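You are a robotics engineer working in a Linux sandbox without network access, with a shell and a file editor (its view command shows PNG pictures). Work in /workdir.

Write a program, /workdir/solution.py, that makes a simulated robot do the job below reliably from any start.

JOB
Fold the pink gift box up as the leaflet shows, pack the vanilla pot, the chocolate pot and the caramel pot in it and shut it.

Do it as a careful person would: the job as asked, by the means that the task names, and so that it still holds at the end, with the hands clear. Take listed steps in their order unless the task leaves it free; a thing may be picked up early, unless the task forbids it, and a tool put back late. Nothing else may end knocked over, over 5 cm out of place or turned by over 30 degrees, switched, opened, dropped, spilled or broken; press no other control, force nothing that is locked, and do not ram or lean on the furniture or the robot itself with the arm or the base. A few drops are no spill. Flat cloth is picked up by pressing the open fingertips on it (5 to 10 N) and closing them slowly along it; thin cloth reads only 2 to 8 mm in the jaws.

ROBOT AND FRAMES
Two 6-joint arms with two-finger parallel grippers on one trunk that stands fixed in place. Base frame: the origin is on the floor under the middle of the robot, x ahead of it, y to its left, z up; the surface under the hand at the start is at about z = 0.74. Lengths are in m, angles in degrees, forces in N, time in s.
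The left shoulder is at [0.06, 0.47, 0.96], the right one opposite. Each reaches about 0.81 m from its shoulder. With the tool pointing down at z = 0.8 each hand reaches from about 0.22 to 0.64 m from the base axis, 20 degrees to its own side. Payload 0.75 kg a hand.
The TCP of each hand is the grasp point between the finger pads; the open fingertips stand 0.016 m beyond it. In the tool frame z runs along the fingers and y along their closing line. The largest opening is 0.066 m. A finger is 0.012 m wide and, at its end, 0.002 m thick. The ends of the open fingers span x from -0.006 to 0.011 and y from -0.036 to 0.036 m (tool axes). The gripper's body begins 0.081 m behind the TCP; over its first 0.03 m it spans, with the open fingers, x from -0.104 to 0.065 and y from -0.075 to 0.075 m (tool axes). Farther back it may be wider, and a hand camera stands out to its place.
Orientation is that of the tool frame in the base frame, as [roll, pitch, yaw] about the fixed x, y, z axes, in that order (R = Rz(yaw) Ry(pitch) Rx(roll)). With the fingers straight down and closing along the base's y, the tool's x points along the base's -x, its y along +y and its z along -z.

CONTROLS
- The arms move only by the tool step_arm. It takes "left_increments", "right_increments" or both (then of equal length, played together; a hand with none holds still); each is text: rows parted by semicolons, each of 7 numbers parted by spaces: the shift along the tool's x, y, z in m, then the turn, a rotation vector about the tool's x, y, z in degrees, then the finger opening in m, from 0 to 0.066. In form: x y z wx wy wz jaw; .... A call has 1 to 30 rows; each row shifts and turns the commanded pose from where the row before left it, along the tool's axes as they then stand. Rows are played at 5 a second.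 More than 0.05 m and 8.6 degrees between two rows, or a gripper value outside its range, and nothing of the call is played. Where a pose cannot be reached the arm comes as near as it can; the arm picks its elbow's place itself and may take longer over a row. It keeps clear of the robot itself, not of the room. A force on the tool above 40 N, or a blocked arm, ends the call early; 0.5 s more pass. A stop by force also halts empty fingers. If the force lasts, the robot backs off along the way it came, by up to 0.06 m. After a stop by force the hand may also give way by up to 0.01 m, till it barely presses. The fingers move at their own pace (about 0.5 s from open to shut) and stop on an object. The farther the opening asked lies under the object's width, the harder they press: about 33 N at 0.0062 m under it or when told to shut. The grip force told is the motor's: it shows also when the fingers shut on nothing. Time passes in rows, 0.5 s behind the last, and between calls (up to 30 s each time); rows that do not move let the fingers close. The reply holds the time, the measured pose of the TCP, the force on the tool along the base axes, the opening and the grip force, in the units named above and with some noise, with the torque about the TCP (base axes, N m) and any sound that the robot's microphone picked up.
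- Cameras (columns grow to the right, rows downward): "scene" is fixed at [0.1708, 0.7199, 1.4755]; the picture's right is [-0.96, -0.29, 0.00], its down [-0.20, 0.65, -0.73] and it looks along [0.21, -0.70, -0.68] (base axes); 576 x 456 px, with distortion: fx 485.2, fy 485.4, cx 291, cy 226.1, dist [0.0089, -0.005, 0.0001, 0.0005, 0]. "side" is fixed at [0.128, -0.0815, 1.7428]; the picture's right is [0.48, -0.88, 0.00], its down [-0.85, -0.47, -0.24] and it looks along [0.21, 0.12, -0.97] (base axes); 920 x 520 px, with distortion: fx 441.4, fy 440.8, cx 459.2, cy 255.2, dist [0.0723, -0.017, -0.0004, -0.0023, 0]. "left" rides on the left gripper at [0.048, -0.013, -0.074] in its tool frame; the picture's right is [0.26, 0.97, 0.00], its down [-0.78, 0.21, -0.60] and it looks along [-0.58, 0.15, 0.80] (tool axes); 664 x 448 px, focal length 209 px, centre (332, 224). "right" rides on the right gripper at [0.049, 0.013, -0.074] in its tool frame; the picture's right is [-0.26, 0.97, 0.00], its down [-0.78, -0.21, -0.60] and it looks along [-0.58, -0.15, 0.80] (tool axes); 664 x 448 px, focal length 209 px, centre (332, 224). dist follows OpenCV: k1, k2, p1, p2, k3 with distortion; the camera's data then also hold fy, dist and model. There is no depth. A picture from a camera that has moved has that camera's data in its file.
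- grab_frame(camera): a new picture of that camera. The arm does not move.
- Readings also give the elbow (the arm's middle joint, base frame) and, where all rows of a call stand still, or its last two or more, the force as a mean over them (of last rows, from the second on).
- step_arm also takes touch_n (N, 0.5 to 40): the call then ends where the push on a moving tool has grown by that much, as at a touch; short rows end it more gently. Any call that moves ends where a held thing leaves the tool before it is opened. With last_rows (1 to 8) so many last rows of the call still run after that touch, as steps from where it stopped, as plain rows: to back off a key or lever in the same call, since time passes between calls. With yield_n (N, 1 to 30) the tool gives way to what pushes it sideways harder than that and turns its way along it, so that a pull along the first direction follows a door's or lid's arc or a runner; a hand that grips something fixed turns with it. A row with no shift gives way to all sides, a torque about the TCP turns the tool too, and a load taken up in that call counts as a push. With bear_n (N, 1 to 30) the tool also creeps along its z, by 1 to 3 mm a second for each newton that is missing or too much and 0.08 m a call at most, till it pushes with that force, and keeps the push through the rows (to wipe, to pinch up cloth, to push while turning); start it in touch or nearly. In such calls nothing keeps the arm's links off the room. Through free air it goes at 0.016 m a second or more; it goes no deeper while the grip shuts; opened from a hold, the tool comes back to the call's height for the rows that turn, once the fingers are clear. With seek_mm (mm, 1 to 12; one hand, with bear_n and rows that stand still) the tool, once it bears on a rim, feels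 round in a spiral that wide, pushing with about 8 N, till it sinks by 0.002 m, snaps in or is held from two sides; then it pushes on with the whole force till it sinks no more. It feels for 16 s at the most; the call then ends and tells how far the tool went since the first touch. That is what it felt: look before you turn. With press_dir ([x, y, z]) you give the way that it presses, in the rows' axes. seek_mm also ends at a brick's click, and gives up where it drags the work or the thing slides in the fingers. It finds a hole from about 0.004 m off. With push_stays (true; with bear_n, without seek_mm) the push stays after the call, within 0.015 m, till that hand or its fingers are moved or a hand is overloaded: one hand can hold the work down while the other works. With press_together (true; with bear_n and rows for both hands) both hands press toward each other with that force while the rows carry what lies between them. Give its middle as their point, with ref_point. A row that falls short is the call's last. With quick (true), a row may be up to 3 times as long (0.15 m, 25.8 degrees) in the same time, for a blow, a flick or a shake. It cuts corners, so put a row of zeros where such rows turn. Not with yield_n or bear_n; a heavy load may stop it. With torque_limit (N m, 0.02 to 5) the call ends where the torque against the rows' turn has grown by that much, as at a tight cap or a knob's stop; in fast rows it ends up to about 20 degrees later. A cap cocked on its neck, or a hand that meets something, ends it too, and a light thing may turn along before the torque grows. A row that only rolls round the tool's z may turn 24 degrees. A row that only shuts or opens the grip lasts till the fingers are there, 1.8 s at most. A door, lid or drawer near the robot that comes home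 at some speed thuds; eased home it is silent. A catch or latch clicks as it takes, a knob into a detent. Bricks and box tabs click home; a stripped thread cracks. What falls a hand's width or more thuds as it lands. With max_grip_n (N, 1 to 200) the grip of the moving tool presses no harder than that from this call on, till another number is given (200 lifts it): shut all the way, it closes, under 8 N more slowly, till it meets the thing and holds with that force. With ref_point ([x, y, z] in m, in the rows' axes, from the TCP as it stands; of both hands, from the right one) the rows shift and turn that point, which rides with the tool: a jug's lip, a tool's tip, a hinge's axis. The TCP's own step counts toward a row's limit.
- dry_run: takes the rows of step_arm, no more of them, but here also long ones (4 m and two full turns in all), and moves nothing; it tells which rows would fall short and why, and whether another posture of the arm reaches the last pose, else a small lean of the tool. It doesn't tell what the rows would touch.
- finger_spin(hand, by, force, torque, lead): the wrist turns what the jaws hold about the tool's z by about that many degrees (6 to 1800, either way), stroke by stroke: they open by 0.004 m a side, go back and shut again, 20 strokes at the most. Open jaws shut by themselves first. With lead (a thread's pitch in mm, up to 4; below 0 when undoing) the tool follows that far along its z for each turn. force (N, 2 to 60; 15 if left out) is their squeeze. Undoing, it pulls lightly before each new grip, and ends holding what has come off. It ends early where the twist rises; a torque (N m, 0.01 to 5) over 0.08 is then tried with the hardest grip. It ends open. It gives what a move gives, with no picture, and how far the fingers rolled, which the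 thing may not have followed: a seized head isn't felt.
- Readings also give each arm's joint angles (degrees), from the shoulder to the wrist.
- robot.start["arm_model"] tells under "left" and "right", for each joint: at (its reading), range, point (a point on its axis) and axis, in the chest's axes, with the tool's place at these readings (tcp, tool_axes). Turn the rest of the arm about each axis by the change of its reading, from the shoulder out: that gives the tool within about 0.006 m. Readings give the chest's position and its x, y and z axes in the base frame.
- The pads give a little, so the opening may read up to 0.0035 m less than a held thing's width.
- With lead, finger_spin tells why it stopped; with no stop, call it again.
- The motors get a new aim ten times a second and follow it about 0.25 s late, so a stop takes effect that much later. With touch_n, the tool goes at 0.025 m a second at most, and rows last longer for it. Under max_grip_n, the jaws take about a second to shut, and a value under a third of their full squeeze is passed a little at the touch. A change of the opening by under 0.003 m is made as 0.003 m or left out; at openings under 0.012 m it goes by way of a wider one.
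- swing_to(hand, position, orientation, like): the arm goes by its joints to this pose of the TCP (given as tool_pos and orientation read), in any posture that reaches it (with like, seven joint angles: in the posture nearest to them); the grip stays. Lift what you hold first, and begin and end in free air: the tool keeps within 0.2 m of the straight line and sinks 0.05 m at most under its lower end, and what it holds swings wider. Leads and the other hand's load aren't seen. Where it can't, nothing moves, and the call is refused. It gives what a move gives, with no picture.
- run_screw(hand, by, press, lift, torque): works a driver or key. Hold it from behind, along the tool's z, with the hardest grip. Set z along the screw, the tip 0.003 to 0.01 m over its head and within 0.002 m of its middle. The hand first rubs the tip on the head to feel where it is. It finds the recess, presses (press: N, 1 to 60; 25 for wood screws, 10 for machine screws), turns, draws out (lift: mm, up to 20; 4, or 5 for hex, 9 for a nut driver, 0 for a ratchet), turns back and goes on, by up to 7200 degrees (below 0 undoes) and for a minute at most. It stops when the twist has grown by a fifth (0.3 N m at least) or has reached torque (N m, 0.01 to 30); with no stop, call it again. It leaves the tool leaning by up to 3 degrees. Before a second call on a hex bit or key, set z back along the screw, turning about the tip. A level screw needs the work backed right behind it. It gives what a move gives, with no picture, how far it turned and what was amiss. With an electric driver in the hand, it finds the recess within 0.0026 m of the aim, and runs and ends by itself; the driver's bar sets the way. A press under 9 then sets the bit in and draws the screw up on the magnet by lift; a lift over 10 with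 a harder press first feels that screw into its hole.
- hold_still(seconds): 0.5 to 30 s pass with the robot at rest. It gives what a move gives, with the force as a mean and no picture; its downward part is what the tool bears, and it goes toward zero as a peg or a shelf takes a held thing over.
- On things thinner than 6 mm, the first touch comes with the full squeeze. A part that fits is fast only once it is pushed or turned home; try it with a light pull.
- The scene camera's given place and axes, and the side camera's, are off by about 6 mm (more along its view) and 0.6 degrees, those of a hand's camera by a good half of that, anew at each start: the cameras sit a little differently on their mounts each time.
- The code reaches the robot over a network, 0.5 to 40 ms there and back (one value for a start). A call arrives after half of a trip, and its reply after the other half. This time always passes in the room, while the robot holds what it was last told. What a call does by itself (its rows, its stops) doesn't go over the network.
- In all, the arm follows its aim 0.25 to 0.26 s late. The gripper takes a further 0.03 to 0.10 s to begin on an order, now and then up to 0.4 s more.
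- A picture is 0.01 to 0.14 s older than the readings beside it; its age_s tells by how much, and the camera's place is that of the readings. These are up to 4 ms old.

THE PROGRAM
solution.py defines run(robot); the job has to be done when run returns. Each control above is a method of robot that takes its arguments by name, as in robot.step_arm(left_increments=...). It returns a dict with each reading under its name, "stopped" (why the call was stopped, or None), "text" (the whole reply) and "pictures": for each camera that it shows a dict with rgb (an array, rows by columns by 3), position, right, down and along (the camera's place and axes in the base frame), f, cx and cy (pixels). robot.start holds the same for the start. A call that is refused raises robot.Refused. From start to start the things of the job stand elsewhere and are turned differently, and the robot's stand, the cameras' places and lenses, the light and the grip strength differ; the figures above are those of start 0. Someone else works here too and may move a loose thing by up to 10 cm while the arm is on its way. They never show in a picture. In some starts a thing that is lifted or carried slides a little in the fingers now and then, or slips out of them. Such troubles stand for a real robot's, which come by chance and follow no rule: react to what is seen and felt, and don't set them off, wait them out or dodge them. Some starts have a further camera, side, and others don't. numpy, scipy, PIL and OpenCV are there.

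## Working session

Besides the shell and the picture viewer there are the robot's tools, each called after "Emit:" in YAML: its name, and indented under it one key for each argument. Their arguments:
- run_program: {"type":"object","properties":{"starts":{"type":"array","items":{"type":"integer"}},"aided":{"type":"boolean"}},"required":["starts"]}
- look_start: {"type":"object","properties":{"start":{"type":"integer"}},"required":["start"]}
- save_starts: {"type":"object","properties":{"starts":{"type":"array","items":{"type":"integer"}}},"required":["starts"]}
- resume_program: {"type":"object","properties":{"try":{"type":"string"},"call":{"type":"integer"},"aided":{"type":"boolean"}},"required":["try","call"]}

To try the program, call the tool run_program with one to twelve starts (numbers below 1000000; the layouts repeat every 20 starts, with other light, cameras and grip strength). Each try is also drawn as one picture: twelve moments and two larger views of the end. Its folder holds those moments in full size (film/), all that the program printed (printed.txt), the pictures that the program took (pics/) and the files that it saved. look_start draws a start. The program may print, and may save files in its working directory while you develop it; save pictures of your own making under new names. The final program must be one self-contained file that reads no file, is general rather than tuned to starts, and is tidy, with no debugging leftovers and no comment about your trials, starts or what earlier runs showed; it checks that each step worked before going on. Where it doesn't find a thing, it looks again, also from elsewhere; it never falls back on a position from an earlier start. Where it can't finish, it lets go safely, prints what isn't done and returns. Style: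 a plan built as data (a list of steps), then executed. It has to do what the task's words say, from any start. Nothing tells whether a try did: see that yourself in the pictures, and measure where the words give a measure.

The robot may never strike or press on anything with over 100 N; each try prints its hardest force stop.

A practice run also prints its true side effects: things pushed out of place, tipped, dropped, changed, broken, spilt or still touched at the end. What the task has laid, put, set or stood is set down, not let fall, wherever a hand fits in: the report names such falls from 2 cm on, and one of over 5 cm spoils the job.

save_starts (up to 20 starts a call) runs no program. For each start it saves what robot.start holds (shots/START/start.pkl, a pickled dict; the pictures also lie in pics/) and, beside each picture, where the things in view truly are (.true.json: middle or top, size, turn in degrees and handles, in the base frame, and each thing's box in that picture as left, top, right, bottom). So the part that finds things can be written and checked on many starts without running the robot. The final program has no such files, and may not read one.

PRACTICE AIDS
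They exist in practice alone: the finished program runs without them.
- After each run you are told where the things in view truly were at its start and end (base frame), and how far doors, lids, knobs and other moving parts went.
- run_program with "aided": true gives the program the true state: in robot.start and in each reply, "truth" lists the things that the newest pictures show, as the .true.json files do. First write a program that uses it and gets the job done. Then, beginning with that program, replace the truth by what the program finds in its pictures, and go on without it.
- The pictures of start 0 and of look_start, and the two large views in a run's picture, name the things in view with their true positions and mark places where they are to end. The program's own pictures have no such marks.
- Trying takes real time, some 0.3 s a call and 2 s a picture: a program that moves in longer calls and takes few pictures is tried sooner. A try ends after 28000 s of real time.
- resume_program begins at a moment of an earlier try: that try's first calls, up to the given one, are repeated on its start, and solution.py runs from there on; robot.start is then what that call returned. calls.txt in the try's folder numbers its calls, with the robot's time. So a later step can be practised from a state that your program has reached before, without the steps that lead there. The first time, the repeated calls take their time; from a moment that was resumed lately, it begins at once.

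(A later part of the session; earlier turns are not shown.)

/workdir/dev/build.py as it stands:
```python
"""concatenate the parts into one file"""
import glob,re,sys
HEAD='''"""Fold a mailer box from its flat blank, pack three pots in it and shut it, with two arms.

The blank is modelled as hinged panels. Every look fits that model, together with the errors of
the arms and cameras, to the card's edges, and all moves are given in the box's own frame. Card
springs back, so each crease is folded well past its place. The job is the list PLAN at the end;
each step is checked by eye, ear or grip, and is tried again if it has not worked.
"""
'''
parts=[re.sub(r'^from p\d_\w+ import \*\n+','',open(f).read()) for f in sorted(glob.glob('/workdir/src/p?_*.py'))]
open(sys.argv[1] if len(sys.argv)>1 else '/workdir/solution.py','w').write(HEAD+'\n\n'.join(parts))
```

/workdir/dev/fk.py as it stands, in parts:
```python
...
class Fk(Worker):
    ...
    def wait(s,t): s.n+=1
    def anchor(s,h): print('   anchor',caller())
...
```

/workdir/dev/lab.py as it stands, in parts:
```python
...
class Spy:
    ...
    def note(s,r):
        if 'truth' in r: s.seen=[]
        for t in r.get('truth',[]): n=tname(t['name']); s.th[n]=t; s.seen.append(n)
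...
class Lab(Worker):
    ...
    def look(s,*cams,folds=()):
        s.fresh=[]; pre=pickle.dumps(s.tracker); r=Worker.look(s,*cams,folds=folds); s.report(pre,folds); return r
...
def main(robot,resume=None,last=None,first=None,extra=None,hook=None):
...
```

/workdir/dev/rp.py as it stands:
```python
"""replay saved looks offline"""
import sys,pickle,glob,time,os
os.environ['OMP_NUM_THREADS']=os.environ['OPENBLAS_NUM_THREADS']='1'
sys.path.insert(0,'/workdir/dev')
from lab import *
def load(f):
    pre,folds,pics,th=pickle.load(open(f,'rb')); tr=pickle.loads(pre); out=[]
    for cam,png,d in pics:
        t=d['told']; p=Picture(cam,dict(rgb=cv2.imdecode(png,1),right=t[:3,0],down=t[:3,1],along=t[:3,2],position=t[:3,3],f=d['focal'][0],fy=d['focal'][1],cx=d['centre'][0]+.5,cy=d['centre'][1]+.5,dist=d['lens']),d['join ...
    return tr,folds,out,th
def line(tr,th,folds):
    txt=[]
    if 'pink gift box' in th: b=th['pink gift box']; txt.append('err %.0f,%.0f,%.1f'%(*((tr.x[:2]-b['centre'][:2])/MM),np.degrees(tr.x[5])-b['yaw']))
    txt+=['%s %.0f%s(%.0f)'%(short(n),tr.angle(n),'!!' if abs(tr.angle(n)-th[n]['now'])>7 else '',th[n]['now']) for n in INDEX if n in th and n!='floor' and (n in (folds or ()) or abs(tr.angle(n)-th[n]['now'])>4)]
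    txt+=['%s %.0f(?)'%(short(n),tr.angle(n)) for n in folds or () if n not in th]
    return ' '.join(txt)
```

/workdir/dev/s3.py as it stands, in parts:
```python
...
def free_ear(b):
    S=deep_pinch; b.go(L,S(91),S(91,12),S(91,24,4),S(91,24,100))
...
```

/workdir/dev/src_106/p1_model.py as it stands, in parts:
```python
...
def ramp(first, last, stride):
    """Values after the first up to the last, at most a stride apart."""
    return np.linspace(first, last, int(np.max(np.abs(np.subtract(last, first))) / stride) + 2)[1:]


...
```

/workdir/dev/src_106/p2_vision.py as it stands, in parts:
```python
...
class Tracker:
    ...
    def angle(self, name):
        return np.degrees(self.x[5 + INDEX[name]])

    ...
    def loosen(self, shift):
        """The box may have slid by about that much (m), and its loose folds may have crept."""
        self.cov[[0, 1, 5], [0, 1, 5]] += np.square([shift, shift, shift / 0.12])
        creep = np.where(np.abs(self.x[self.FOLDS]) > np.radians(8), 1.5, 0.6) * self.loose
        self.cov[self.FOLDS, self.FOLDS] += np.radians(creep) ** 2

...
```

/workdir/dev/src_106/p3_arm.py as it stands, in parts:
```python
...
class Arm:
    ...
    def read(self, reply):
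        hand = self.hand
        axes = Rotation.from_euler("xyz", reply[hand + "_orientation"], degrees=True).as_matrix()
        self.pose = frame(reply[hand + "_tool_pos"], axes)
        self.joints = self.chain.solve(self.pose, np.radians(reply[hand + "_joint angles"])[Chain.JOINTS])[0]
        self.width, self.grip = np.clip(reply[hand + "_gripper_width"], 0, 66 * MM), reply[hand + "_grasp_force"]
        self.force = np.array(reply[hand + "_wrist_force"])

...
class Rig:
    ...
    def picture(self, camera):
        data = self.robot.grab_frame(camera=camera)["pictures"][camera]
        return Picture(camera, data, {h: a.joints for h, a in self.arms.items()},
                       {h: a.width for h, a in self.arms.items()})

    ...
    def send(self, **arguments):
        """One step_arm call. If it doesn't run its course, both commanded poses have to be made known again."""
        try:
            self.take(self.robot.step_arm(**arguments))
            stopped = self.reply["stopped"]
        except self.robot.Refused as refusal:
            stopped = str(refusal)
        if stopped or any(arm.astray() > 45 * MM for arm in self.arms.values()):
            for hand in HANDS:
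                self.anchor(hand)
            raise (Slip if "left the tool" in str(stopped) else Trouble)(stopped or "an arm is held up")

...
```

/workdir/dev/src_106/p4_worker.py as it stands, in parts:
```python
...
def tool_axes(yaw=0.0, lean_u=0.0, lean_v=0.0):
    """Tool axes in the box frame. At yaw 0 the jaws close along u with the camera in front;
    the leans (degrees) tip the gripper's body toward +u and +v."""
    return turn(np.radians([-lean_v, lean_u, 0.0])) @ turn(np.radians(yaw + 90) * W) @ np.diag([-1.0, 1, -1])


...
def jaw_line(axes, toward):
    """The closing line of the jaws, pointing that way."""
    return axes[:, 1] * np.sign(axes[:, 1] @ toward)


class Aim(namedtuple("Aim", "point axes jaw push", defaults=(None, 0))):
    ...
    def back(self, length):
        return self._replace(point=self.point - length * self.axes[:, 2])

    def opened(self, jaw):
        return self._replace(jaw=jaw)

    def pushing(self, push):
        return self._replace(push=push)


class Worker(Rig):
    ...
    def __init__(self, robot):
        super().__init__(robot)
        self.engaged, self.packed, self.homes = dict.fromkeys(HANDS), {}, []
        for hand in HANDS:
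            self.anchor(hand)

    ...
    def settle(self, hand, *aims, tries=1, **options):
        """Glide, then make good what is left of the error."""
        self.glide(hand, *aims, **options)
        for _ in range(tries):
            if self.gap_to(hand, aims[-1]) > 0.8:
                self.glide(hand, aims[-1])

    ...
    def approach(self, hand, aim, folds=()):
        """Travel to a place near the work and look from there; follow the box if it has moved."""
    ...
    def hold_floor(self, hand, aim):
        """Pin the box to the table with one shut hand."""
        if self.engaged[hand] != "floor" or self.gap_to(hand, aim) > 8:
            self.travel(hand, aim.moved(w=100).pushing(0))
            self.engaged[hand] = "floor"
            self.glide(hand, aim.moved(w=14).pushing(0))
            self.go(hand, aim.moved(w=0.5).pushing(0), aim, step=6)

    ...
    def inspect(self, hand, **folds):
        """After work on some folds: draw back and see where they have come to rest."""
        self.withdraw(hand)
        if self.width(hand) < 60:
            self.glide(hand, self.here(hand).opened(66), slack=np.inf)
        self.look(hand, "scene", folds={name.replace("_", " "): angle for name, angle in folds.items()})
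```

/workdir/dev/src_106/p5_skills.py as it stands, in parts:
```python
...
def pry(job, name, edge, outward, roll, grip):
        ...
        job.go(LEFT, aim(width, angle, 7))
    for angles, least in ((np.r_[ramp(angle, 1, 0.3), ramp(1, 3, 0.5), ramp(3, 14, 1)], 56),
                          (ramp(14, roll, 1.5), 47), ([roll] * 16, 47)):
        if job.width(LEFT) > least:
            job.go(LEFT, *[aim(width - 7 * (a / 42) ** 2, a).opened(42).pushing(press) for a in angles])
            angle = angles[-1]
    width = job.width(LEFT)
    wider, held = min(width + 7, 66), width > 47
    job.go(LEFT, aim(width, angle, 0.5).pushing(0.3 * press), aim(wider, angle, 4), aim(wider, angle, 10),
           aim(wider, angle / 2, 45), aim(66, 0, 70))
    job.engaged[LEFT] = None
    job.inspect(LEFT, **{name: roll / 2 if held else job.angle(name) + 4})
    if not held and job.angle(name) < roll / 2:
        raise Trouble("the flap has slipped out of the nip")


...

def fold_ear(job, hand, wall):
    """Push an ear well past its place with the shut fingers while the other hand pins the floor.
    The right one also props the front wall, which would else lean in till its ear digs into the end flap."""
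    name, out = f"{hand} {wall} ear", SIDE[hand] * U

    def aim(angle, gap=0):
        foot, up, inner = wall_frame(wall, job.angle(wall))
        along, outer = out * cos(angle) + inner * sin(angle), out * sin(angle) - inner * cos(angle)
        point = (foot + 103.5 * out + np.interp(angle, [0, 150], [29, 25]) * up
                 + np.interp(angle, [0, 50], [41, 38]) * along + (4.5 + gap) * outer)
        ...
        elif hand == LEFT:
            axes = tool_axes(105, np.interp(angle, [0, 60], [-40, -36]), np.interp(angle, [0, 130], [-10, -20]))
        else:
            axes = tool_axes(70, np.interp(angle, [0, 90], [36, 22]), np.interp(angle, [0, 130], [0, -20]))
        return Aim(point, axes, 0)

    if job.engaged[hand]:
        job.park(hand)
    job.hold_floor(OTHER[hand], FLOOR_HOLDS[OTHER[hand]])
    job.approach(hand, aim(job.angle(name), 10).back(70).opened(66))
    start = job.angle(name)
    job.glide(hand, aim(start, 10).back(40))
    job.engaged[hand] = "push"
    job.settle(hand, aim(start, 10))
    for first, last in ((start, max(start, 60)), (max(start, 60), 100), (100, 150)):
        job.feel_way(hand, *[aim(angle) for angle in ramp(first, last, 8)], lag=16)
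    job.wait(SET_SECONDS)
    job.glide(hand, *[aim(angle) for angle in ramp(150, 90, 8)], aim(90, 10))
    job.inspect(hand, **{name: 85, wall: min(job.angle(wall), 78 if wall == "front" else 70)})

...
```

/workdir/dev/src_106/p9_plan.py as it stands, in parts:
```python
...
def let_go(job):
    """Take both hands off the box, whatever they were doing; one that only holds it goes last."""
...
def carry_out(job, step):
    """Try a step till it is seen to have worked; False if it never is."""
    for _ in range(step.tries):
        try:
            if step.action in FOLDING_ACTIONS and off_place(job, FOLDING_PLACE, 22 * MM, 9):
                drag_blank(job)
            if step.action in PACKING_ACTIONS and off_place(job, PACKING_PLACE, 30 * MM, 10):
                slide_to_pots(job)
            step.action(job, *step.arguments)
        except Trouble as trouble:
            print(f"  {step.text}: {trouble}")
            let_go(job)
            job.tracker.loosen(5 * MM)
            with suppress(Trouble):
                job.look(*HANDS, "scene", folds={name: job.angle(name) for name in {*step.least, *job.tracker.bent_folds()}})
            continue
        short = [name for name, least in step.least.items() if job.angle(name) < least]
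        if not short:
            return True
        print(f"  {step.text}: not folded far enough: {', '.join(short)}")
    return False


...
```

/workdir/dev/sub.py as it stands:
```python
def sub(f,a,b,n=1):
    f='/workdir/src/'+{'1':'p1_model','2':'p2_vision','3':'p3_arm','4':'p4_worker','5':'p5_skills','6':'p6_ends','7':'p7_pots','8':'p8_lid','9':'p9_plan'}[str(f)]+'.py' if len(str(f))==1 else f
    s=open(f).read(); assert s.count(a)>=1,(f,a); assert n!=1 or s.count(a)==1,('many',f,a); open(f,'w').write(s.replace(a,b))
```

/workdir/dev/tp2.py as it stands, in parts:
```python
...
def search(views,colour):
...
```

View /workdir/dev/t.png

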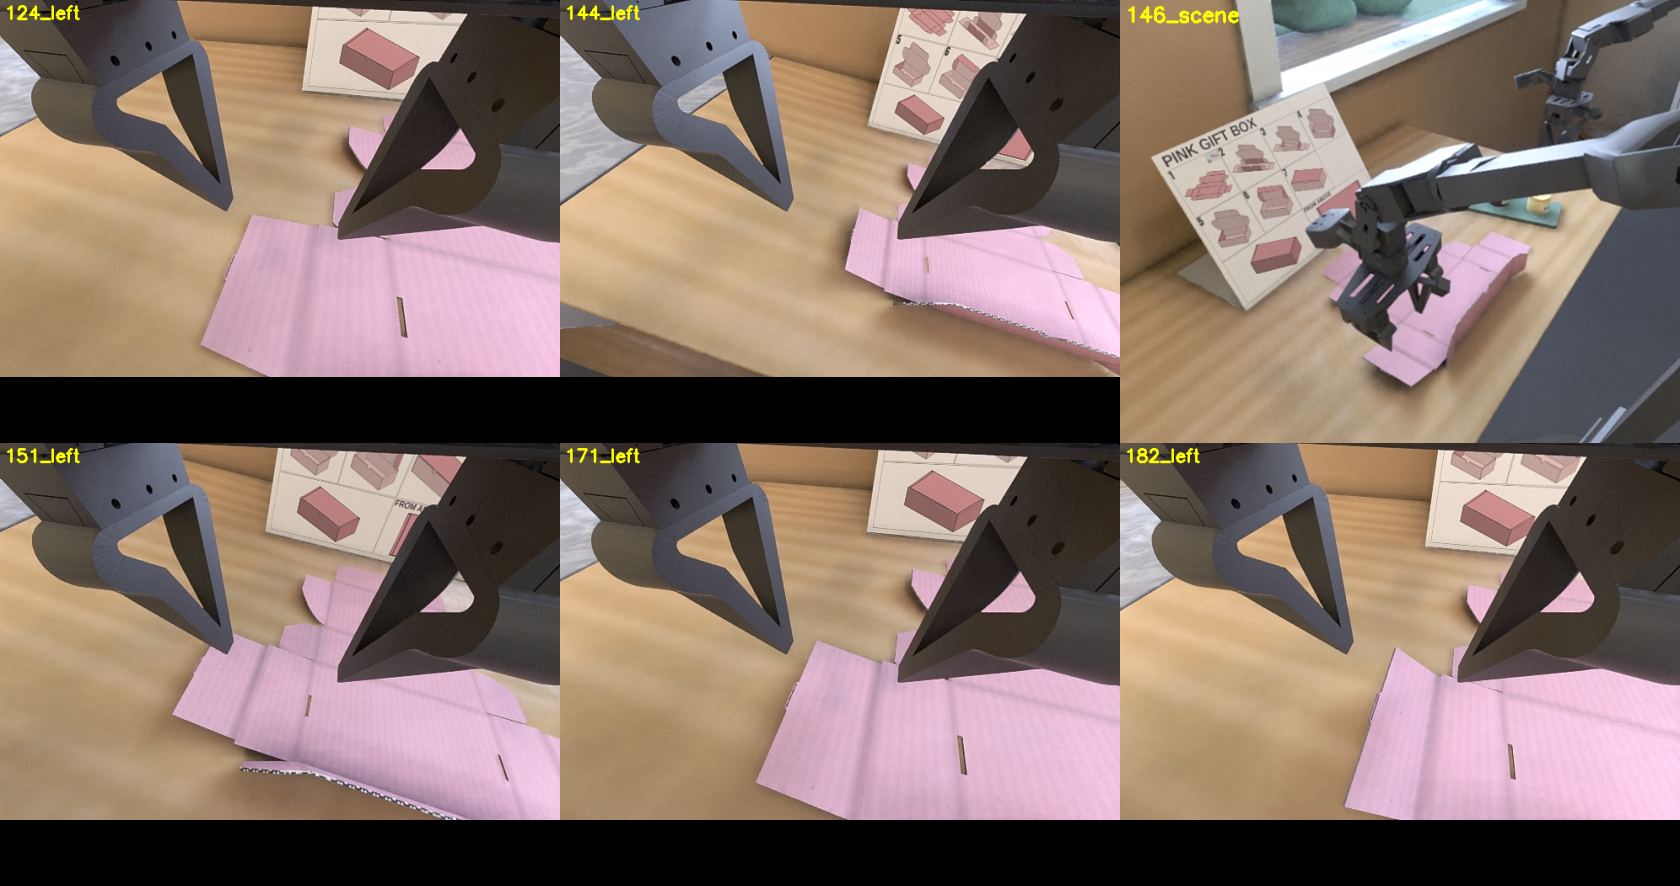

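```bash
cd /workdir; awk '$2>30 && $2<130' runs/106_start67/calls.txt | cut -c1-110 | sed 's/ s / /; s/step_arm/s/; s/grab_frame/G/' | tr '\n' '|'; echo; grep -h -B4 "passed its limit" runs/105_*/out.txt runs/10[1-4]*/out.txt 2>/dev/null | grep -v "look\|TEXT" | cut -c1-150 | head -60; sed -n 1,60p dev/fk.py
```

```text
24 31.2 s|25 33.0 s|26 37.2 s|27 37.2 G|28 38.4 s|29 39.2 s|30 40.0 s|31 41.5 s|32 42.3 s|33 49.0 s|34 55.0 s|35 59.1 s|36 62.4 s|37 62.5 G|38 62.5 G|39 66.9 s|40 69.5 s|41 73.0 s|42 73.1 G|43 73.1 G|44 73.2 G|45 77.6 s|46 79.0 s|47 80.6 s|48 85.4 s|49 85.5 G|50 86.9 s|51 88.5 s|52 89.2 s|53 95.9 s|54 97.1 s|55 97.8 s|56 98.6 s|57 99.4 s|58 101.2 s|59 101.9 s|60 104.0 s|61 104.8 swing_to|62 105.5 swing_to|63 107.8 s|64 112.5 s|65 114.5 s|66 118.0 s|67 118.0 G|68 118.1 G|69 118.2 G|70 122.5 s|71 123.9 s|72 125.7 s|
45 pry:86 l -40,-76,-0 e0.3,1.1,0.3 j65.5/0 F-3,-4,27 | 
47 pry:91 l -40,-70,7 e-0.7,-0.8,-1.1 j54.2/0 | 
48 pry:82 l -40,-76,7 e2.0,0.2,-0.4 j66.0/0 | 
49 pry:82 l -40,-76,7 e0.1,-0.7,-0.2 j66.0/0 | 
52 pry:84 l -40,-76,-2 e-0.6,-1.5,2.6 j66.0/0 | 
>>   start the front wall: stopped in row 5 (left hand): the force on the tool passed its limit at 45 N (the readings are from after the stop); the co
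--
180 fold_ear:214 l -140,-75,29 e1.1,0.9,-0.4 j0.0/16 | 
181 fold_ear:216 l -126,-21,29 e-12.6,1.3,-0.6 j0.0/15 | box 355,174,741 -97 t0 F=97 lfe=26
182 fold_ear:216 l -101,-13,28 e-18.9,5.5,-2.0 j0.0/16 | box 363,170,743 -102 t1 F=99 lfe=36 lo=-4 lt=3
183 fold_ear:216 l -73,-29,26 e-23.3,14.9,-1.3 j0.0/16 | box 371,166,743 -106 t1
187 fold_ear:218 l -118,-14,28 e25.0,-0.9,-2.7 j0.0/16 | box 374,166,741 -108 t0 F=92 lfe=16 lo=0 lt=1
>>   fold in the left front ear: stopped in row 2 (right hand): the force on the tool passed its limit at 40 N (the readings are from after the stop);
--
358 hover_over:217 r 251,-20,77 e-1.9,-0.2,1.2 j65.9/0 | van 323,-185,771 t0
361  r 279,-37,83 e0.3,-1.8,-0.2 j65.9/0 q5=7 | van 347,-188,771 t0
MISS 1.5 
364  r 250,-18,23 e-0.6,4.0,22.6 j65.9/0 q5=5 | cho 412,-180,771 t0 van 365,-169,771 t0
TOPPLE TROUBLE stopped in row 9 (right hand): the force on the tool passed its limit at 44 N (the readings are from after the stop); the commanded pos
--
111 pry:86 l 190,-22,-1 e0.4,0.3,1.4 j64.8/0 F-3,-3,27 | 
113 pry:95 l 188,-22,8 e-0.6,-1.2,1.0 j61.1/5 F9,5,12 | ri=10 rt=8
114 pry:95 l 178,-22,20 e1.0,-1.1,1.7 j57.7/4 F0,0,23 | ri=45 rt=6
115 pry:95 l 178,-22,20 e0.8,-1.0,1.6 j57.7/4 F2,1,25 | ri=48 rt=2
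118 pry:99 l 190,-22,70 e-10.0,-2.7,-46.5 j51.1/0 | box 349,179,741 -94 t0 ri=23 rt=-1
>>   start the right end: stopped in row 2 (left hand): the force on the tool passed its limit at 40 N (the readings are from after the stop); the com
"""kinematic dry run of the plan: Python errors, reach, clearances"""
from rp import *
import lab,p7_pots,p5_skills,p6_ends
lab.OUT[0]=sys.stdout
st=pickle.load(open('/workdir/runs/090_start2/states.pkl','rb'))
class Fk(Worker):
    n=0; rows=0
    def play(s,paths,free=False,**kw):
        s.n+=1; N=max(map(len,paths.values())); s.rows+=N; worst=(1,0); gap={h:1 for h in paths}; txt=[]
        for i in range(N):
            for h,p in paths.items():
                q,j,f=p[min(i,len(p)-1)]; a=s.arms[h]; a.joints=a.aim=q; a.jaw=j; a.push=f; a.width=max(j,s.thick)
            T={h:s.tracker.tool(h,s.arms[h].joints) for h in HANDS}
            for h in paths:
                o=OTHER[h]; pts=apply(T[o],np.vstack([(p[:,None]+p).reshape(-1,3)/2 for p in hand_parts(s.arms[o].width)]))
                z=T[h].copy(); z[2,3]+=1; worst=min(worst,(clearance(z,s.arms[h].width,pts+(0,0,1)),i))
                if not s.engaged[h]: gap[h]=min(gap[h],clearance(T[h],s.arms[h].width,s.tracker.faces()))
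        for h in paths:
            Q=np.degrees([p[0] for p in paths[h]])
            if Q[:,4].min()<10: txt.append(h[0]+' q5=%.0f'%Q[:,4].min())
            if Q[:,2].min()<26: txt.append(h[0]+' q3=%.0f'%Q[:,2].min())
            if np.abs(Q[:,[3,5]]).max()>168: txt.append(h[0]+' q46=%.0f'%np.abs(Q[:,[3,5]]).max())
            if gap[h]<.005: txt.append(h[0]+' gap=%.0f'%(gap[h]/MM))
        if worst[0]<.012: txt.append('hands/base %.0f'%(worst[0]/MM))
        if txt: print('  ',caller(),N,*txt)
    thick=.001
    def straight_path(s,*a,**k):
        path,miss=Worker.straight_path(s,*a,**k)
        if miss>.001: print('   MISS %.1f'%(miss/MM),caller())
        return path,miss
    def wait(s,t): s.n+=1
    def anchor(s,h): print('   anchor',caller())
    def squeeze(s,h,j,**k): s.arms[h].jaw=j*MM; s.arms[h].width=.06
    def width(s,h):
        c=caller()
        if c.startswith('pry'): return 58
        if c.startswith('roll_over'): return 6
        if c.startswith(('grip','carry','move')) and s.engaged[h]=='pot': return 48
        return s.arms[h].width/MM
    def look(s,*c,folds=()):
        s.n+=len(c)
        for n in folds: s.tracker.expect(n,folds[n],2)
def fake(call,first,last,shift=(0,0,0),pots=None,verbose=True):
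    d,th,k=pickle.loads(st[call]); job=Fk.__new__(Fk); job.__dict__.update(d); job.tracker.loose=BROAD.copy(); job.tracker.x[:2]=np.add(FOLDING_PLACE,np.multiply(shift[:2],MM)); job.tracker.x[5]=np.radians(-90+shift[2])
    if pots: job.tracker.pots={n:np.r_[p,CAP_HEIGHTS[0]] for n,p in zip(POTS,pots)}
    job.packed={}; p7_pots.sight_pots=lambda job,n,r=0:set(BERTHS); Tracker.caps_in=lambda *a:[]
    sd=p6_ends.__dict__.setdefault('_rs',p6_ends.press_strip)
    def rs(job,*a): sd(job,*a); job.clicks+=1
    p6_ends.press_strip=rs
    for i in range(first,last+1):
        step=PLAN[i]; print('STEP',i,step.text,job.n,job.rows)
        try: step.action(job,*step.arguments)
        except Trouble as e: print('   TROUBLE',e,[f.name+':%d'%f.lineno for f in traceback.extract_tb(e.__traceback__)][1:3])
    print('end',job.n,job.rows); return job
if __name__=='__main__':
    fake(6,int(sys.argv[1]),int(sys.argv[2]),tuple(map(float,sys.argv[3:6])) or (0,0,0))
```

```bash
cd /workdir/dev; python3 - <<'E'
from sub import sub
sub(5,'''    job.go(LEFT, aim(width, angle, 0.5).pushing(0.3 * press), aim(wider, angle, 4), aim(wider, angle, 10),
           aim(wider, angle / 2, 45), aim(66, 0, 70))
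''','''    job.go(LEFT, *[aim(width, angle).opened(42).pushing(0.5 * press)] * 2, aim(width, angle, 0.5).pushing(0.3 * press),
           aim(wider, angle, 4), aim(wider, angle, 10), aim(wider, angle / 2, 45), aim(66, 0, 70))
''')
sub(5,'''def fold_ear(job, hand, wall):
''','''def free_ear(job, hand):
    """A front ear catches on an end flap that doesn't lie flat: one fingertip holds
    the flap down while the other draws the ear over its edge."""
    axes = tool_axes(90, SIDE[hand] * 22, 7)

    def aim(width, height=1.5):
        return Aim((SIDE[hand] * 138, -13, height) + (2 + width / 2) * jaw_line(axes, -V), axes, width)

    job.approach(hand, aim(66).back(90))
    job.engaged[hand] = "push"
    job.settle(hand, aim(66).back(50), aim(66, 12))
    job.go(hand, aim(66), aim(66).pushing(8), step=4)
    job.go(hand, *[aim(width).pushing(8) for width in ramp(66, 14, 4)])
    job.wait(SET_SECONDS)
    job.go(hand, aim(14), aim(14, 10), aim(14).back(70))
    job.inspect(hand, **{hand + " front ear": 15})


def fold_ear(job, hand, wall):
''')
sub(5,'''    job.hold_floor(OTHER[hand], FLOOR_HOLDS[OTHER[hand]])
    job.approach(hand, aim(job.angle(name), 10)''','''    job.hold_floor(OTHER[hand], FLOOR_HOLDS[OTHER[hand]])
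    if job.attempt and wall == "front" and job.angle(name) < 8:
        free_ear(job, hand)
    job.approach(hand, aim(job.angle(name), 10)''')
sub(9,'''    for _ in range(step.tries):
''','''    for job.attempt in range(step.tries):
''')
sub(4,'''self.engaged, self.packed, self.homes = dict.fromkeys(HANDS), {}, []''','''self.engaged, self.packed, self.homes, self.attempt = dict.fromkeys(HANDS), {}, [], 0''')
sub('/workdir/dev/fk.py','job.packed={};','job.packed={}; job.attempt=1;')
E
timeout 550 python3 fk.py 2 13 2>&1 | sed -n '/STEP 10/,$p'
cd /workdir; cat > solution.py <<'E'
import sys; sys.path.insert(0,'/workdir/dev')
import lab, pickle
from lab import *
def run(robot):
    def hook(job,i):
        if i==11:
            job.robot.th={}; job.robot.note(robot.start)
            for h in HANDS: job.arms[h].read(robot.start); job.arms[h].jaw=job.arms[h].width
            for h in HANDS: job.anchor(h)
            job.tracker.x[:2]=(0.353,0.179); job.tracker.x[5]=np.radians(-93)
            let_go(job); job.tracker.loosen(4*MM)
            job.look(*HANDS,'scene',folds={n:job.angle(n) for n in ('left inner','right inner','front','back')})
    lab.main(robot,resume=('107_start73',199),hook=hook,last=13)
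E
```

```text
STEP 10 fold in the left back ear 98 789
STEP 11 fold in the left front ear 114 882
STEP 12 fold in the right back ear 138 972
   fold_ear:227 9 r gap=-4 hands/base 10
   fold_ear:227 30 hands/base 10
STEP 13 fold in the right front ear 156 1084
end 180 1173
```

Emit:
resume_program:
  try: "106_start73"
  call: 217
  aided: true

```text
start 73: the program ran to its end; ended at 778 s after 117 calls; force stops 0; side effects: gift box is still touched; picture: runs/109_start73/film.png
truly, at the start (base frame, m): pink gift box middle [0.334, 0.161, 0.741], turned -109.0 degrees; vanilla pot middle [0.351, -0.203, 0.771], turned -89.0 degrees; pink gift box inside top [0.337, 0.16, 0.742], turned -109.0 degrees; chocolate pot middle [0.438, -0.182, 0.771], turned -77.0 degrees; caramel pot middle [0.526, -0.162, 0.771], turned -65.0 degrees; pot board middle [0.438, -0.182, 0.745], turned -77.0 degrees; pink gift box right inner wall middle [0.27, -0.022, 0.741], turned to -0.0 degrees (shut 90.0, open 0.0); pink gift box right lid wing middle [0.444, -0.003, 0.741], turned to 0.0 degrees (shut 90.0, open 0.0); pink gift box right back ear middle [0.365, 0.017, 0.741], turned to 0.0 degrees (shut 90.0, open 0.0); pink gift box right wall top middle [0.279, 0.006, 0.741], turned to -0.0 degrees (shut 90.0, open 0.0); pink gift box right front ear middle [0.219, 0.068, 0.741], turned to -0.0 degrees (shut 90.0, open 0.0); pink gift box front wall middle [0.259, 0.187, 0.741], turned to 0.0 degrees (shut 90.0, open 0.0); pink gift box right outer wall middle [0.289, 0.034, 0.741], turned to -0.0 degrees (shut 90.0, open 0.0); pink gift box back wall middle [0.408, 0.135, 0.741], turned to -0.0 degrees (shut 90.0, open 0.0); pink gift box left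 front ear middle [0.302, 0.305, 0.741], turned to -0.0 degrees (shut 90.0, open 0.0); pink gift box left outer wall middle [0.378, 0.287, 0.741], turned to -0.0 degrees (shut 90.0, open 0.0)
truly, at the end (base frame, m): pink gift box middle [0.345, 0.171, 0.741], turned -91.0 degrees; vanilla pot middle [0.351, -0.203, 0.771], turned -89.0 degrees; pink gift box inside top [0.349, 0.171, 0.742], turned -91.0 degrees; chocolate pot middle [0.438, -0.182, 0.771], turned -77.0 degrees; caramel pot middle [0.526, -0.162, 0.771], turned -65.0 degrees; pink gift box left front ear middle [0.315, 0.277, 0.77], turned to 86.3 degrees (shut 90.0, open 0.0); pink gift box left back ear middle [0.388, 0.276, 0.773], turned to 84.5 degrees (shut 90.0, open 0.0); pink gift box left outer wall middle [0.349, 0.305, 0.744], turned to 5.6 degrees (shut 90.0, open 0.0); pink gift box front wall middle [0.29, 0.172, 0.768], turned to 81.0 degrees (shut 90.0, open 0.0); pink gift box back wall middle [0.407, 0.17, 0.767], turned to 68.9 degrees (shut 90.0, open 0.0); pink gift box right front ear middle [0.31, 0.069, 0.77], turned to 90.3 degrees (shut 90.0, open 0.0); pink gift box left wall top middle [0.349, 0.335, 0.747], turned to 1.4 degrees (shut 90.0, open 0.0); pink gift box right back ear middle [0.383, 0.067, 0.774], turned to 90.2 degrees (shut 90.0, open 0.0); pink gift box right inner wall middle [0.341, -0.021, 0.751], turned to 21.1 degrees (shut 90.0, open 0.0); pink gift box right wall top middle [0.342, 0.007, 0.741], turned to 0.6 degrees (shut 90.0, open 0.0); pink gift box right outer wall middle [0.342, 0.037, 0.741], turned to 0.1 degrees (shut 90.0, open 0.0)
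truly, parts that move: pink gift box right inner wall turns from 90 (shut) to 0 (open) degrees: -0 at the start, -0 to 21.2 on the way, 21.1 at the end; pink gift box right lid wing turns from 90 (shut) to 0 (open) degrees: 0 at the start, 0 to 1 on the way, 0.9 at the end; pink gift box right back ear turns from 90 (shut) to 0 (open) degrees: 0 at the start, -1.3 to 152.3 on the way, 90.2 at the end; pink gift box right wall top turns from 90 (shut) to 0 (open) degrees: -0 at the start, -0.5 to 0.7 on the way, 0.6 at the end; pink gift box right front ear turns from 90 (shut) to 0 (open) degrees: -0 at the start, -15.3 to 152.2 on the way, 90.3 at the end; pink gift box front wall turns from 90 (shut) to 0 (open) degrees: 0 at the start, 0 to 91.8 on the way, 81 at the end; pink gift box right outer wall turns from 90 (shut) to 0 (open) degrees: -0 at the start, -0.1 to 0.2 on the way, 0.1 at the end; pink gift box back wall turns from 90 (shut) to 0 (open) degrees: -0 at the start, -0 to 83.5 on the way, 68.9 at the end
  fold in the left front ear: something is in the left hand's way
```

```bash
cd /workdir; cut -c1-190 $(ls -d runs/1*_start73 | tail -1)/out.txt | head -120
```

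```text
== STEP 11 fold in the left front ear @ 199 47:10
202 let_go:44 l -208,-54,161 e-0.1,0.1,0.3 j66.0/0 | box 353,179,741 -93 t0 B=72 car 526,-162,771 t0 cho 438,-182,771 t0 F=84 lbe=85 lfe=-15 li=34 lo=5 lt=2 L=-39 rfe=-15 ri=21 van 351,-203,
203 let_go:44 r 99,-27,67 e-1.6,2.7,-2.2 j16.0/0 | box 353,174,741 -92 t0
204 let_go:44 r 331,-26,181 e-1.8,2.3,1.3 j66.0/0 | lw=13
207 look  l 169/196 r 53/66 s 137/161 err -0,2,-0.6 F 84(84) B 71(72) lo 1(6) li 42!!(34) ri 18(21) | 
208 fold_ear:228 r 75,-16,101 e0.9,-1.4,-1.7 j0.0/26 | 
209 fold_ear:228 r 75,-16,15 e4.0,-2.7,-3.9 j0.0/26 | 
210 fold_ear:228 r 75,-16,1 e0.8,-1.9,0.9 j0.0/26 F15,-6,27 | 
211 fold_ear:231 l -167,-77,92 e-1.2,-0.8,1.0 j66.0/0 | 
212 look fold_ear:231 l 67/96 err 0,3,0.5 lo 2(6) li 43!!(34) | 
213 fold_ear:233 l -155,-77,64 e-1.5,-1.0,1.0 j0.0/24 | 
214 fold_ear:235 l -140,-77,27 e0.2,0.8,-0.1 j0.0/24 | 
215 fold_ear:235 l -140,-77,27 e-0.1,-2.0,-0.8 j0.0/24 | box 354,176,741 -93 t0
216 fold_ear:237 l -126,-24,31 e-12.2,0.9,0.7 j0.0/24 | box 370,168,741 -102 t0 F=88 lfe=-3
217 fold_ear:237 l -101,-16,31 e-1.1,-1.3,-0.4 j0.0/24 | box 377,163,741 -106 t0 lfe=-10
218 fold_ear:237 l -73,-31,28 e-25.0,15.8,-0.5 j0.0/24 | 
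>>   fold in the left front ear: something is in the left hand's way
219 let_go:44 l -124,-13,93 e2.5,0.6,0.9 j16.0/0 | box 381,160,741 -109 t0 lo=7
220 let_go:44 l -210,-54,161 e0.4,1.4,0.9 j66.0/0 | 
221 let_go:44 r 107,-22,66 e-1.3,1.7,1.9 j16.0/0 | box 382,157,741 -109 t0
222 let_go:44 r 330,-30,181 e-2.2,2.0,2.9 j66.0/0 | 
225 look carry_out:63 l 143/152 r 85/101 s 117/132 err -0,2,0.1 F 88(87) B 72(72) L -36(-39) lfe -11(-10) lbe 86(85) li 40(33) lw 13(13) rfe -14(-15) ri 17(21) | 
226 drag_blank:46 l -142,0,102 e0.6,-1.4,1.1 j66.0/0 | 
227 drag_blank:46 r 142,0,102 e-0.8,-1.3,-2.2 j66.0/0 | 
228 drag_blank:50 l -142,-0,101 e0.6,-0.4,-0.3 j66.0/0 r 142,-0,101 e-1.1,-0.8,0.4 j66.0/0 | 
230 look drag_blank:52 l 158/206 r 174/195 err -1,2,0.1 li 40(33) ri 16(21) | 
231 drag_blank:50 l -142,-0,31 e-0.7,-0.5,-0.9 j39.9/0 r 142,-0,31 e2.6,1.6,-1.4 j39.9/0 | 
233 look drag_blank:52 l 48/86 r 77/90 err -1,1,0.3 li 39(33) ri 17(21) | 
234 drag_blank:59 l -142,-0,13 e-0.2,0.5,-0.9 j0.0/26 r 142,-0,14 e1.5,1.4,0.7 j0.0/26 | 
235 drag_blank:60 l -142,-0,2 e-0.2,-0.1,-1.5 j0.0/26 F1,1,10 r 142,-0,2 e-0.2,1.4,-0.0 j0.0/26 F2,1,15 | lo=-0
236 drag_blank:61 l -140,-85,0 e-0.4,2.5,0.6 j0.0/26 F-1,-2,-0 r 128,8,1 e-1.9,0.3,0.1 j0.0/26 F-3,-0,12 | box 353,174,741 -93 t0
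237 drag_blank:62 l -142,-0,17 e1.4,3.2,0.6 j0.0/26 r 142,-0,17 e-3.7,3.4,3.8 j0.0/26 | lo=5
238 drag_blank:50 l -142,-0,101 e0.4,0.5,1.0 j65.7/0 r 142,-0,101 e-3.6,1.9,2.3 j65.7/0 | 
240 look drag_blank:52 l 160/186 r 180/202 err -1,2,0.2 ri 17(21) | 
241 drag_blank:50 l -142,-0,32 e3.7,3.6,2.4 j39.9/0 r 142,-0,31 e1.0,-0.0,-1.8 j39.5/0 | 
243 look drag_blank:52 l 64/100 r 69/90 err -0,2,0.2 | 
244 drag_blank:59 l -142,-0,13 e0.1,-1.6,0.5 j0.0/26 r 142,-0,14 e-0.1,0.1,-2.5 j0.0/26 | 
245 drag_blank:60 l -142,-0,2 e-1.0,1.9,-0.8 j0.0/26 F2,3,16 r 142,-0,2 e0.1,0.4,0.4 j0.0/25 F-5,3,11 | lo=-0
246 drag_blank:61 l -143,-13,1 e-0.3,2.0,-0.1 j0.0/26 F-1,-2,4 r 142,-0,2 e-0.1,-4.2,-0.1 j0.0/26 F6,-5,10 | box 346,175,741 -91 t0
247 drag_blank:62 l -142,-0,17 e-1.8,1.4,0.7 j0.0/26 r 142,-0,17 e1.1,0.4,3.2 j0.0/25 | lo=5
248 drag_blank:50 l -142,-0,101 e-0.8,-0.7,0.4 j65.7/0 r 142,-0,101 e2.1,-3.1,0.9 j66.0/0 | 
250 look drag_blank:52 l 184/207 r 170/194 err -1,2,-0.5 ri 17(21) | 
251 drag_blank:50 l -142,-0,31 e0.7,-0.9,-2.1 j39.5/0 r 142,-0,31 e-0.3,0.4,1.8 j39.9/0 | 
253 look drag_blank:52 l 59/86 r 79/100 err -1,2,-0.4 | 
255 fold_ear:228 r 75,-16,101 e-1.2,1.0,1.0 j0.0/26 | 
256 fold_ear:228 r 75,-16,15 e-0.1,-3.6,-1.3 j0.0/26 | 
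257 fold_ear:228 r 75,-16,1 e-2.2,-0.4,1.7 j0.0/25 F-2,-1,21 | F=84
258 free_ear:198 l -172,-37,88 e-2.0,0.2,-0.8 j65.7/0 | 
259 look free_ear:198 l 69/98 err 1,3,-0.4 F 88(84) | 
260 free_ear:200 l -139,-48,16 e-1.2,-0.4,-0.8 j65.7/0 | 
261 free_ear:200 l -139,-48,16 e1.1,-1.3,-1.6 j65.7/0 | 
262 free_ear:201 l -139,-48,6 e-0.7,-0.2,0.5 j65.4/0 F1,2,9 | lo=-0
263 free_ear:202 l -138,-22,3 e-0.8,-4.9,0.4 j12.9/0 F-3,-10,17 | lfe=33
265 free_ear:204 l -164,-14,67 e-2.1,1.2,1.5 j14.1/0 | lfe=20 lo=5
266 free_ear:205 l -193,-4,133 e-1.6,-0.7,2.0 j30.0/0 | 
267 free_ear:205 l -194,-5,135 e0.3,-0.3,1.0 j66.0/0 | 
269 look free_ear:205 l 108/116 s 128/131 err -0,3,0.2 lfe 19(20) | 
270 fold_ear:231 l -172,-54,94 e-1.0,-0.7,1.1 j66.0/0 | 
271 look fold_ear:231 l 80/81 err -0,4,0.5 | 
272 fold_ear:233 l -161,-54,66 e-0.6,-0.1,1.9 j0.0/26 | 
273 fold_ear:235 l -146,-55,29 e-1.6,-0.4,1.0 j0.0/26 | 
274 fold_ear:235 l -146,-55,29 e0.7,1.9,0.1 j0.0/26 | 
275 fold_ear:237 l -126,-23,31 e-0.3,-1.9,-2.7 j0.0/26 | lfe=60
276 fold_ear:237 l -101,-16,31 e-1.3,0.4,-1.7 j0.0/26 | lfe=99
277 fold_ear:237 l -73,-31,28 e0.9,2.3,0.7 j0.0/26 | lfe=145
279 fold_ear:239 l -118,-16,31 e0.7,-0.8,-0.8 j0.0/26 | F=81 lfe=87
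280 fold_ear:240 l -144,-13,95 e-0.9,1.2,1.1 j16.0/0 | 
281 fold_ear:240 l -144,-12,96 e-0.6,0.9,0.8 j66.0/0 | 
283 look fold_ear:240 l 113/121 s 98/99 err -0,3,0.4 F 82(81) lfe 87(86) | 
== STEP 12 fold in the right back ear @ 283 54:50
284 fold_ear:227 r 100,-28,67 e-0.3,1.3,-1.4 j16.0/0 | box 346,171,741 -91 t0
285 fold_ear:227 r 329,-27,181 e-0.3,0.7,-0.7 j66.0/0 | 
286 fold_ear:228 l -55,0,101 e2.6,0.0,-1.6 j0.0/26 | 
287 fold_ear:228 l -55,-0,15 e-0.2,-0.7,2.2 j0.0/26 | 
288 fold_ear:228 l -55,-0,1 e-0.8,0.1,0.2 j0.0/26 F-0,-1,20 | 
289 fold_ear:231 r 185,74,80 e-0.8,3.0,0.8 j66.0/0 | 
290 look fold_ear:231 r 196/217 err 1,3,-0.7 ri 17(21) | 
291 fold_ear:233 r 168,75,56 e2.5,2.2,0.7 j0.0/25 | 
292 fold_ear:235 r 144,75,23 e0.7,-0.7,2.5 j0.0/25 | 
293 fold_ear:235 r 144,75,23 e-1.1,1.0,0.6 j0.0/25 | 
294 fold_ear:237 r 126,30,36 e1.9,1.9,-0.4 j0.0/24 | B=84 rbe=55
295 fold_ear:237 r 101,23,38 e0.6,-3.0,-3.0 j0.0/24 | B=77 rbe=104
296 fold_ear:237 r 73,37,32 e-2.4,-0.8,1.2 j0.0/25 | B=69 rbe=151
298 fold_ear:239 r 118,23,38 e-1.8,1.1,0.5 j0.0/26 | rbe=90
299 fold_ear:240 r 142,7,101 e-3.0,-1.6,0.5 j16.0/0 | 
300 fold_ear:240 r 139,6,102 e0.4,-1.1,-0.0 j66.0/0 | 
302 look fold_ear:240 r 141/146 s 169/181 err -1,2,-0.5 B 69(69) rbe 90(90) | 
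== STEP 13 fold in the right front ear @ 302 56:03
303 fold_ear:231 r 166,-79,91 e-1.9,-0.2,1.5 j66.0/0 | 
304 look fold_ear:231 r 136/160 err -1,1,-0.6 | 
305 fold_ear:233 r 155,-78,63 e1.1,-2.0,-1.9 j0.0/26 | 
306 fold_ear:235 r 140,-78,26 e1.4,-0.0,0.4 j0.0/26 | 
307 fold_ear:235 r 140,-78,26 e-0.8,2.3,0.7 j0.0/26 | 
308 fold_ear:237 r 126,-25,32 e-0.9,0.5,-0.8 j0.0/26 | F=92 rfe=60
309 fold_ear:237 r 101,-17,32 e0.2,2.9,-0.4 j0.0/26 | F=87 rfe=102
310 fold_ear:237 r 73,-32,29 e0.7,-0.3,1.7 j0.0/26 | F=82 rfe=152
312 fold_ear:239 r 118,-17,33 e0.6,1.8,-2.4 j0.0/26 | rfe=90
313 fold_ear:240 r 144,-12,95 e1.2,0.7,3.0 j16.0/0 | 
314 fold_ear:240 r 146,-11,98 e1.1,-1.0,-0.3 j66.0/0 | 
316 look fold_ear:240 r 163/180 s 168/181 err -0,1,-0.5 F 80(81) rfe 89(90) | 
== END @ 316 57:11
```

```bash
cd /workdir; python3 dev/build.py; python3 - <<'E'
import ast,re,collections
src=open('solution.py').read(); t=ast.parse(src)
loads=collections.Counter()
for n in ast.walk(t):
    if isinstance(n,ast.Name) and isinstance(n.ctx,ast.Load): loads[n.id]+=1
    if isinstance(n,ast.Attribute) and isinstance(n.ctx,ast.Load): loads[n.attr]+=1
for n in ast.walk(t):
    if isinstance(n,(ast.FunctionDef,ast.ClassDef)) and not loads[n.name] and not n.name.startswith('__'): print('unused def',n.name)
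    if isinstance(n,ast.Name) and isinstance(n.ctx,ast.Store) and not loads[n.id] and n.id!='_': print('unused name',n.id,n.lineno)
    if isinstance(n,ast.Attribute) and isinstance(n.ctx,ast.Store) and not loads[n.attr]: print('unused attr',n.attr,n.lineno)
    if isinstance(n,(ast.Import,ast.ImportFrom)):
        for a in n.names:
            if not loads[a.asname or a.name]: print('unused import',a.name)
for f in ast.walk(t):
    if isinstance(f,ast.FunctionDef):
        l={n.id for n in ast.walk(f) if isinstance(n,ast.Name) and isinstance(n.ctx,ast.Load)}
        s={n.id for n in ast.walk(f) if isinstance(n,ast.Name) and isinstance(n.ctx,ast.Store)}|{a.arg for a in f.args.args}
        u=s-l-{'_','self'}
        if u: print('local',f.name,u)
top=collections.Counter(n.name for n in t.body if isinstance(n,(ast.FunctionDef,ast.ClassDef))); print([k for k,v in top.items() if v>1])
L=src.split('\n'); print('long',[(i+1,len(l)) for i,l in enumerate(L) if len(l)>130], sum(len(l)>120 for l in L))
print([l.strip() for l in L if re.search(r'\b(open\(|truth|trial|imwrite|pickle|sleep|debug|TODO|earlier run)',l)])
print([l.strip()[:110] for l in L if 'print(' in l])
print(*[l.strip()[:130] for l in L if '#' in l and '-----' not in l],sep='\n')
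E
```

```text
unused def run
unused name BOX 376
[]
long [(1318, 134), (1319, 133), (1522, 131), (1730, 135), (1734, 131)] 24
['def trial(angles):', 'best = trial(likely)', 'others = [trial({**angles, name: angle}) for angle in ramp(span.min() - 20, span.max() + 12, 13)]']
['print(f"  while letting go: {trouble}")', 'print(f"  {step.text}: {trouble}")', 'print(f"  {step.text}: not folded far enough: {\', \'.join(short)}")', 'print("Not done:", "; ".join(left.text for left in PLAN[number:]))', 'print("Done:", step.text)']
# Box frame: u to the right, v to the back, w up, from the table under the floor's middle.
# ---- what is believed
# ---- changing the belief by hand
# ---- measuring
# ---- searching
# A waypoint: the true pose of the fingertips' middle, the opening, and the force (N) to push with.
# ---- moving
# ---- looking
# These moves lie in a plane across the end: places are (outward from the box's middle, up), in mm.
with suppress(Slip):    # the inner wall may give way under the finger
# Each pot's place along the box (mm), and how far the hand leans to reach it.
# A guess at a pot is its middle (m), then the heading and the rise (degrees) of its axis from foot to cap.
# least: the angles that these folds must be seen to keep before the step counts as done.
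```

```bash
cd /workdir; cat src/p8_lid.py
```

```text
from p7_pots import *


# ---------------------------------------------------------------- the lid

def lid_frame(angle):
    """The lid's hinge, the way along the lid from it, and its inner side."""
    return np.array([0, 51, 56.55]), W * cos(angle) - V * sin(angle), -W * sin(angle) - V * cos(angle)


def wing_frame(hand, lid, angle):
    """A point on a wing's hinge, the way out along the wing, and its outer side."""
    foot, along, inner = lid_frame(lid)
    out = SIDE[hand] * U
    return foot + 97.5 * out + 67 * along, out * cos(angle) + inner * sin(angle), out * sin(angle) - inner * cos(angle)


def fold_wings(job):
    """Pinch both wings and fold first one, then the other well past square."""
    def aim(hand, lid, angle):
        point, out, _ = wing_frame(hand, lid, angle)
        return Aim(point + 29 * out, axes_from(cos(35) * lid_frame(lid)[1] + sin(35) * out, out), 0)

    def present(hand):
        return aim(hand, job.angle("lid"), job.angle(hand + " wing"))

    for hand in HANDS:
        job.approach(hand, present(hand).back(60).opened(66))
    job.engaged = dict.fromkeys(HANDS, "pinch")
    for length in (30, 0, 0):
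        job.both({hand: [present(hand).back(length).opened(40)] for hand in HANDS}, free=True)
    job.pinch(HANDS, present)
    state = job.angle("lid"), job.angle("left wing"), job.angle("right wing")
    for goal in ((-17, 55, 55), (-12, 115, 55), (-12, 55, 55), (-12, 55, 115), (-17, 68, 68)):
        job.both({hand: [aim(hand, angles[0], angles[1 + i]) for angles in ramp(state, goal, 5)]
                  for i, hand in enumerate(HANDS)})
        state = goal
        if max(goal) > 90:
            job.wait(6)
    job.both({hand: [aim(hand, -17, 68).opened(jaw).back(length) for jaw, length in ((10, 0), (30, 0), (30, 60), (66, 70))]
              for hand in HANDS})
    job.engaged = dict.fromkeys(HANDS)
    job.look(*HANDS, folds={"lid": -24, "left wing": 68, "right wing": 68})


def fold_tuck(job):
    """Pinch the tuck flap and fold it well past square, leaning the lid back to keep within the wrist's range."""
    def aim(lid, angle):
        foot, along, _ = lid_frame(lid)
        out = lid_frame(lid + angle)[1]
        return Aim(foot + 99.2 * along - 50 * U + 39 * out, axes_from(out - U, U), 0)

    job.park(RIGHT)
    job.approach(LEFT, aim(job.angle("lid"), job.angle("tuck")).back(60).opened(66))
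    lid, start = job.angle("lid"), job.angle("tuck")
    job.engaged[LEFT] = "pinch"
    job.settle(LEFT, aim(lid, start).back(30).opened(40), aim(lid, start).opened(40))
    job.pinch([LEFT], lambda _: aim(lid, start))
    job.go(LEFT, *[aim(np.interp(angle, [0, 45, 112], [lid, lid - 10, -70]), angle) for angle in ramp(start, 112, 5)])
    job.wait(6)
    job.go(LEFT, *[aim(*both) for both in ramp((-70, 112), (-33, 65), 5)])
    job.withdraw(LEFT, 55)
    job.tracker.loosen(3 * MM)
    job.inspect(LEFT, lid=-33, tuck=64)


def behind_lid(lid, twist):
    """The left hand with one fingertip behind the lid; with less twist the other one comes in on the wing."""
    foot, along, inner = lid_frame(lid)
    axes = tool_axes(90 - twist, -35, 6)
    return Aim(foot + 60 * along - 2.5 * inner - 82 * U - 21 * jaw_line(axes, V), axes, 42)


def enter_wings(job, end=50):
    """Swing the lid forward with both wings pressed in, till they are inside the end walls. The left hand stays."""
    def on_wing(lid, angle, gap=0):
        point, out, outer = wing_frame(RIGHT, lid, angle)
        return Aim(point + 34 * out + (3 + gap) * outer, tool_axes(0, 36, 8), 0)

    job.park(RIGHT)
    upright = behind_lid(0, 65)
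    job.approach(LEFT, upright.moved(-50, 110, 45).opened(66))
    job.glide(LEFT, upright.moved(0, 110, -6))
    job.engaged[LEFT] = "lid"
    job.glide(LEFT, upright.moved(0, 30, -6), behind_lid(5, 65), step=8)
    job.tracker.expect("lid", max(job.angle("lid"), 0), 5)
    job.approach(RIGHT, on_wing(5, 68, 20).back(50).opened(66))
    job.engaged[RIGHT] = "push"
    job.glide(RIGHT, on_wing(5, 68, 10))
    state = 5, 65, 60
    for goal in ((8, 25, 100), (20, 25, 100), (35, 25, 100), (end, 42, 85)):
        states = ramp(state, goal, 4)
        job.both({LEFT: [behind_lid(lid, twist) for lid, twist, _ in states],
                  RIGHT: [on_wing(lid, wing) for lid, _, wing in states]}, free=True)
        state = goal
    job.go(RIGHT, on_wing(end, 85, 20), on_wing(end, 85, 40).moved(w=70).opened(66))
    job.engaged[RIGHT] = None
    job.look(RIGHT, "scene", folds={"lid": end - 6, "left wing": 88, "right wing": 88})


def tucked_in(job):
    """Inside the front wall the tuck flap hangs about straight down; outside it springs out."""
    return job.angle("lid") > 62 and job.angle("lid") + job.angle("tuck") > 162


def enter_tuck(job, end=72):
    """Squeeze lid and tuck flap together between the fingertips, and lower them till the flap is inside the front wall."""
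    def aim(lid, angle):
        foot, along, inner = lid_frame(lid)
        _, out, under = lid_frame(lid + angle)
        corner = foot + 99.2 * along + 22 * U
        on_lid, on_flap = corner - 36 * along - 0.75 * inner, corner + np.interp(lid, [56, 72], [27, 22]) * out - 0.75 * under
        return Aim((on_lid + on_flap) / 2, axes_from(cos(10) * np.cross(U, unit(on_lid - on_flap)) + sin(10) * U, U),
                   norm(on_lid - on_flap))

    def by_lid_finger(lid, jaw):
        foot, along, inner = lid_frame(lid)
        axes = tool_axes(90, 10, np.interp(jaw, [46, 66], [-14, -7]))
        return Aim(foot + 22 * U + 63 * along - 0.75 * inner - jaw / 2 * jaw_line(axes, V), axes, jaw)

    if tucked_in(job):
        return
    if job.engaged[LEFT] != "lid" and job.angle("lid") < 40:
        enter_wings(job)
    job.approach(RIGHT, aim(50, job.angle("tuck")).back(60).opened(66))
    start = job.angle("tuck")
    job.glide(RIGHT, aim(50, start).back(15).opened(66))
    job.engaged[RIGHT] = "lid"
    job.glide(RIGHT, aim(50, start).opened(66), aim(50, start))
    job.park(LEFT)
    state = 50, start
    for goal in ((50, 85), (50, 102), (50, 119), (56, 119), (64, 117), (end, 113), (end, 113)):
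        job.feel_way(RIGHT, *[aim(*both) for both in ramp(state, goal, 4)])
        state = goal
    job.glide(RIGHT, by_lid_finger(end, 46), by_lid_finger(end, 56), by_lid_finger(end, 66))
    job.glide(RIGHT, *[by_lid_finger(lid, 66) for lid in ramp(end, 82, 3)])
    job.inspect(RIGHT, lid=78, tuck=99)
    if not tucked_in(job):
        raise Trouble("the tuck flap is not inside the front wall")


def press_lid(job):
    """Press the lid's front edge down flush with the walls."""
    def aim(lid):
        foot, along, inner = lid_frame(lid)
        return Aim(foot + 15 * U + 87 * along - 1.5 * inner, tool_axes(90, 10, -3), 0)

    enter_tuck(job)
    start = min(job.angle("lid") - 6, 80)
    job.travel(RIGHT, aim(start).moved(w=35))
    job.engaged[RIGHT] = "push"
    job.feel_way(RIGHT, *[aim(lid) for lid in (start, *ramp(start, 86, 2))], step=6)
    job.go(RIGHT, aim(88.5).pushing(1), aim(90).pushing(3), *[aim(90.6).pushing(5)] * 10, step=2)
    job.withdraw(RIGHT, 80)
    for hand in HANDS:
        job.park(hand)
    job.wait(SET_SECONDS)
    job.look(*HANDS, "scene", folds={"lid": 90, "tuck": 90})
    if not tucked_in(job):
        raise Trouble("the lid has not stayed in")
```

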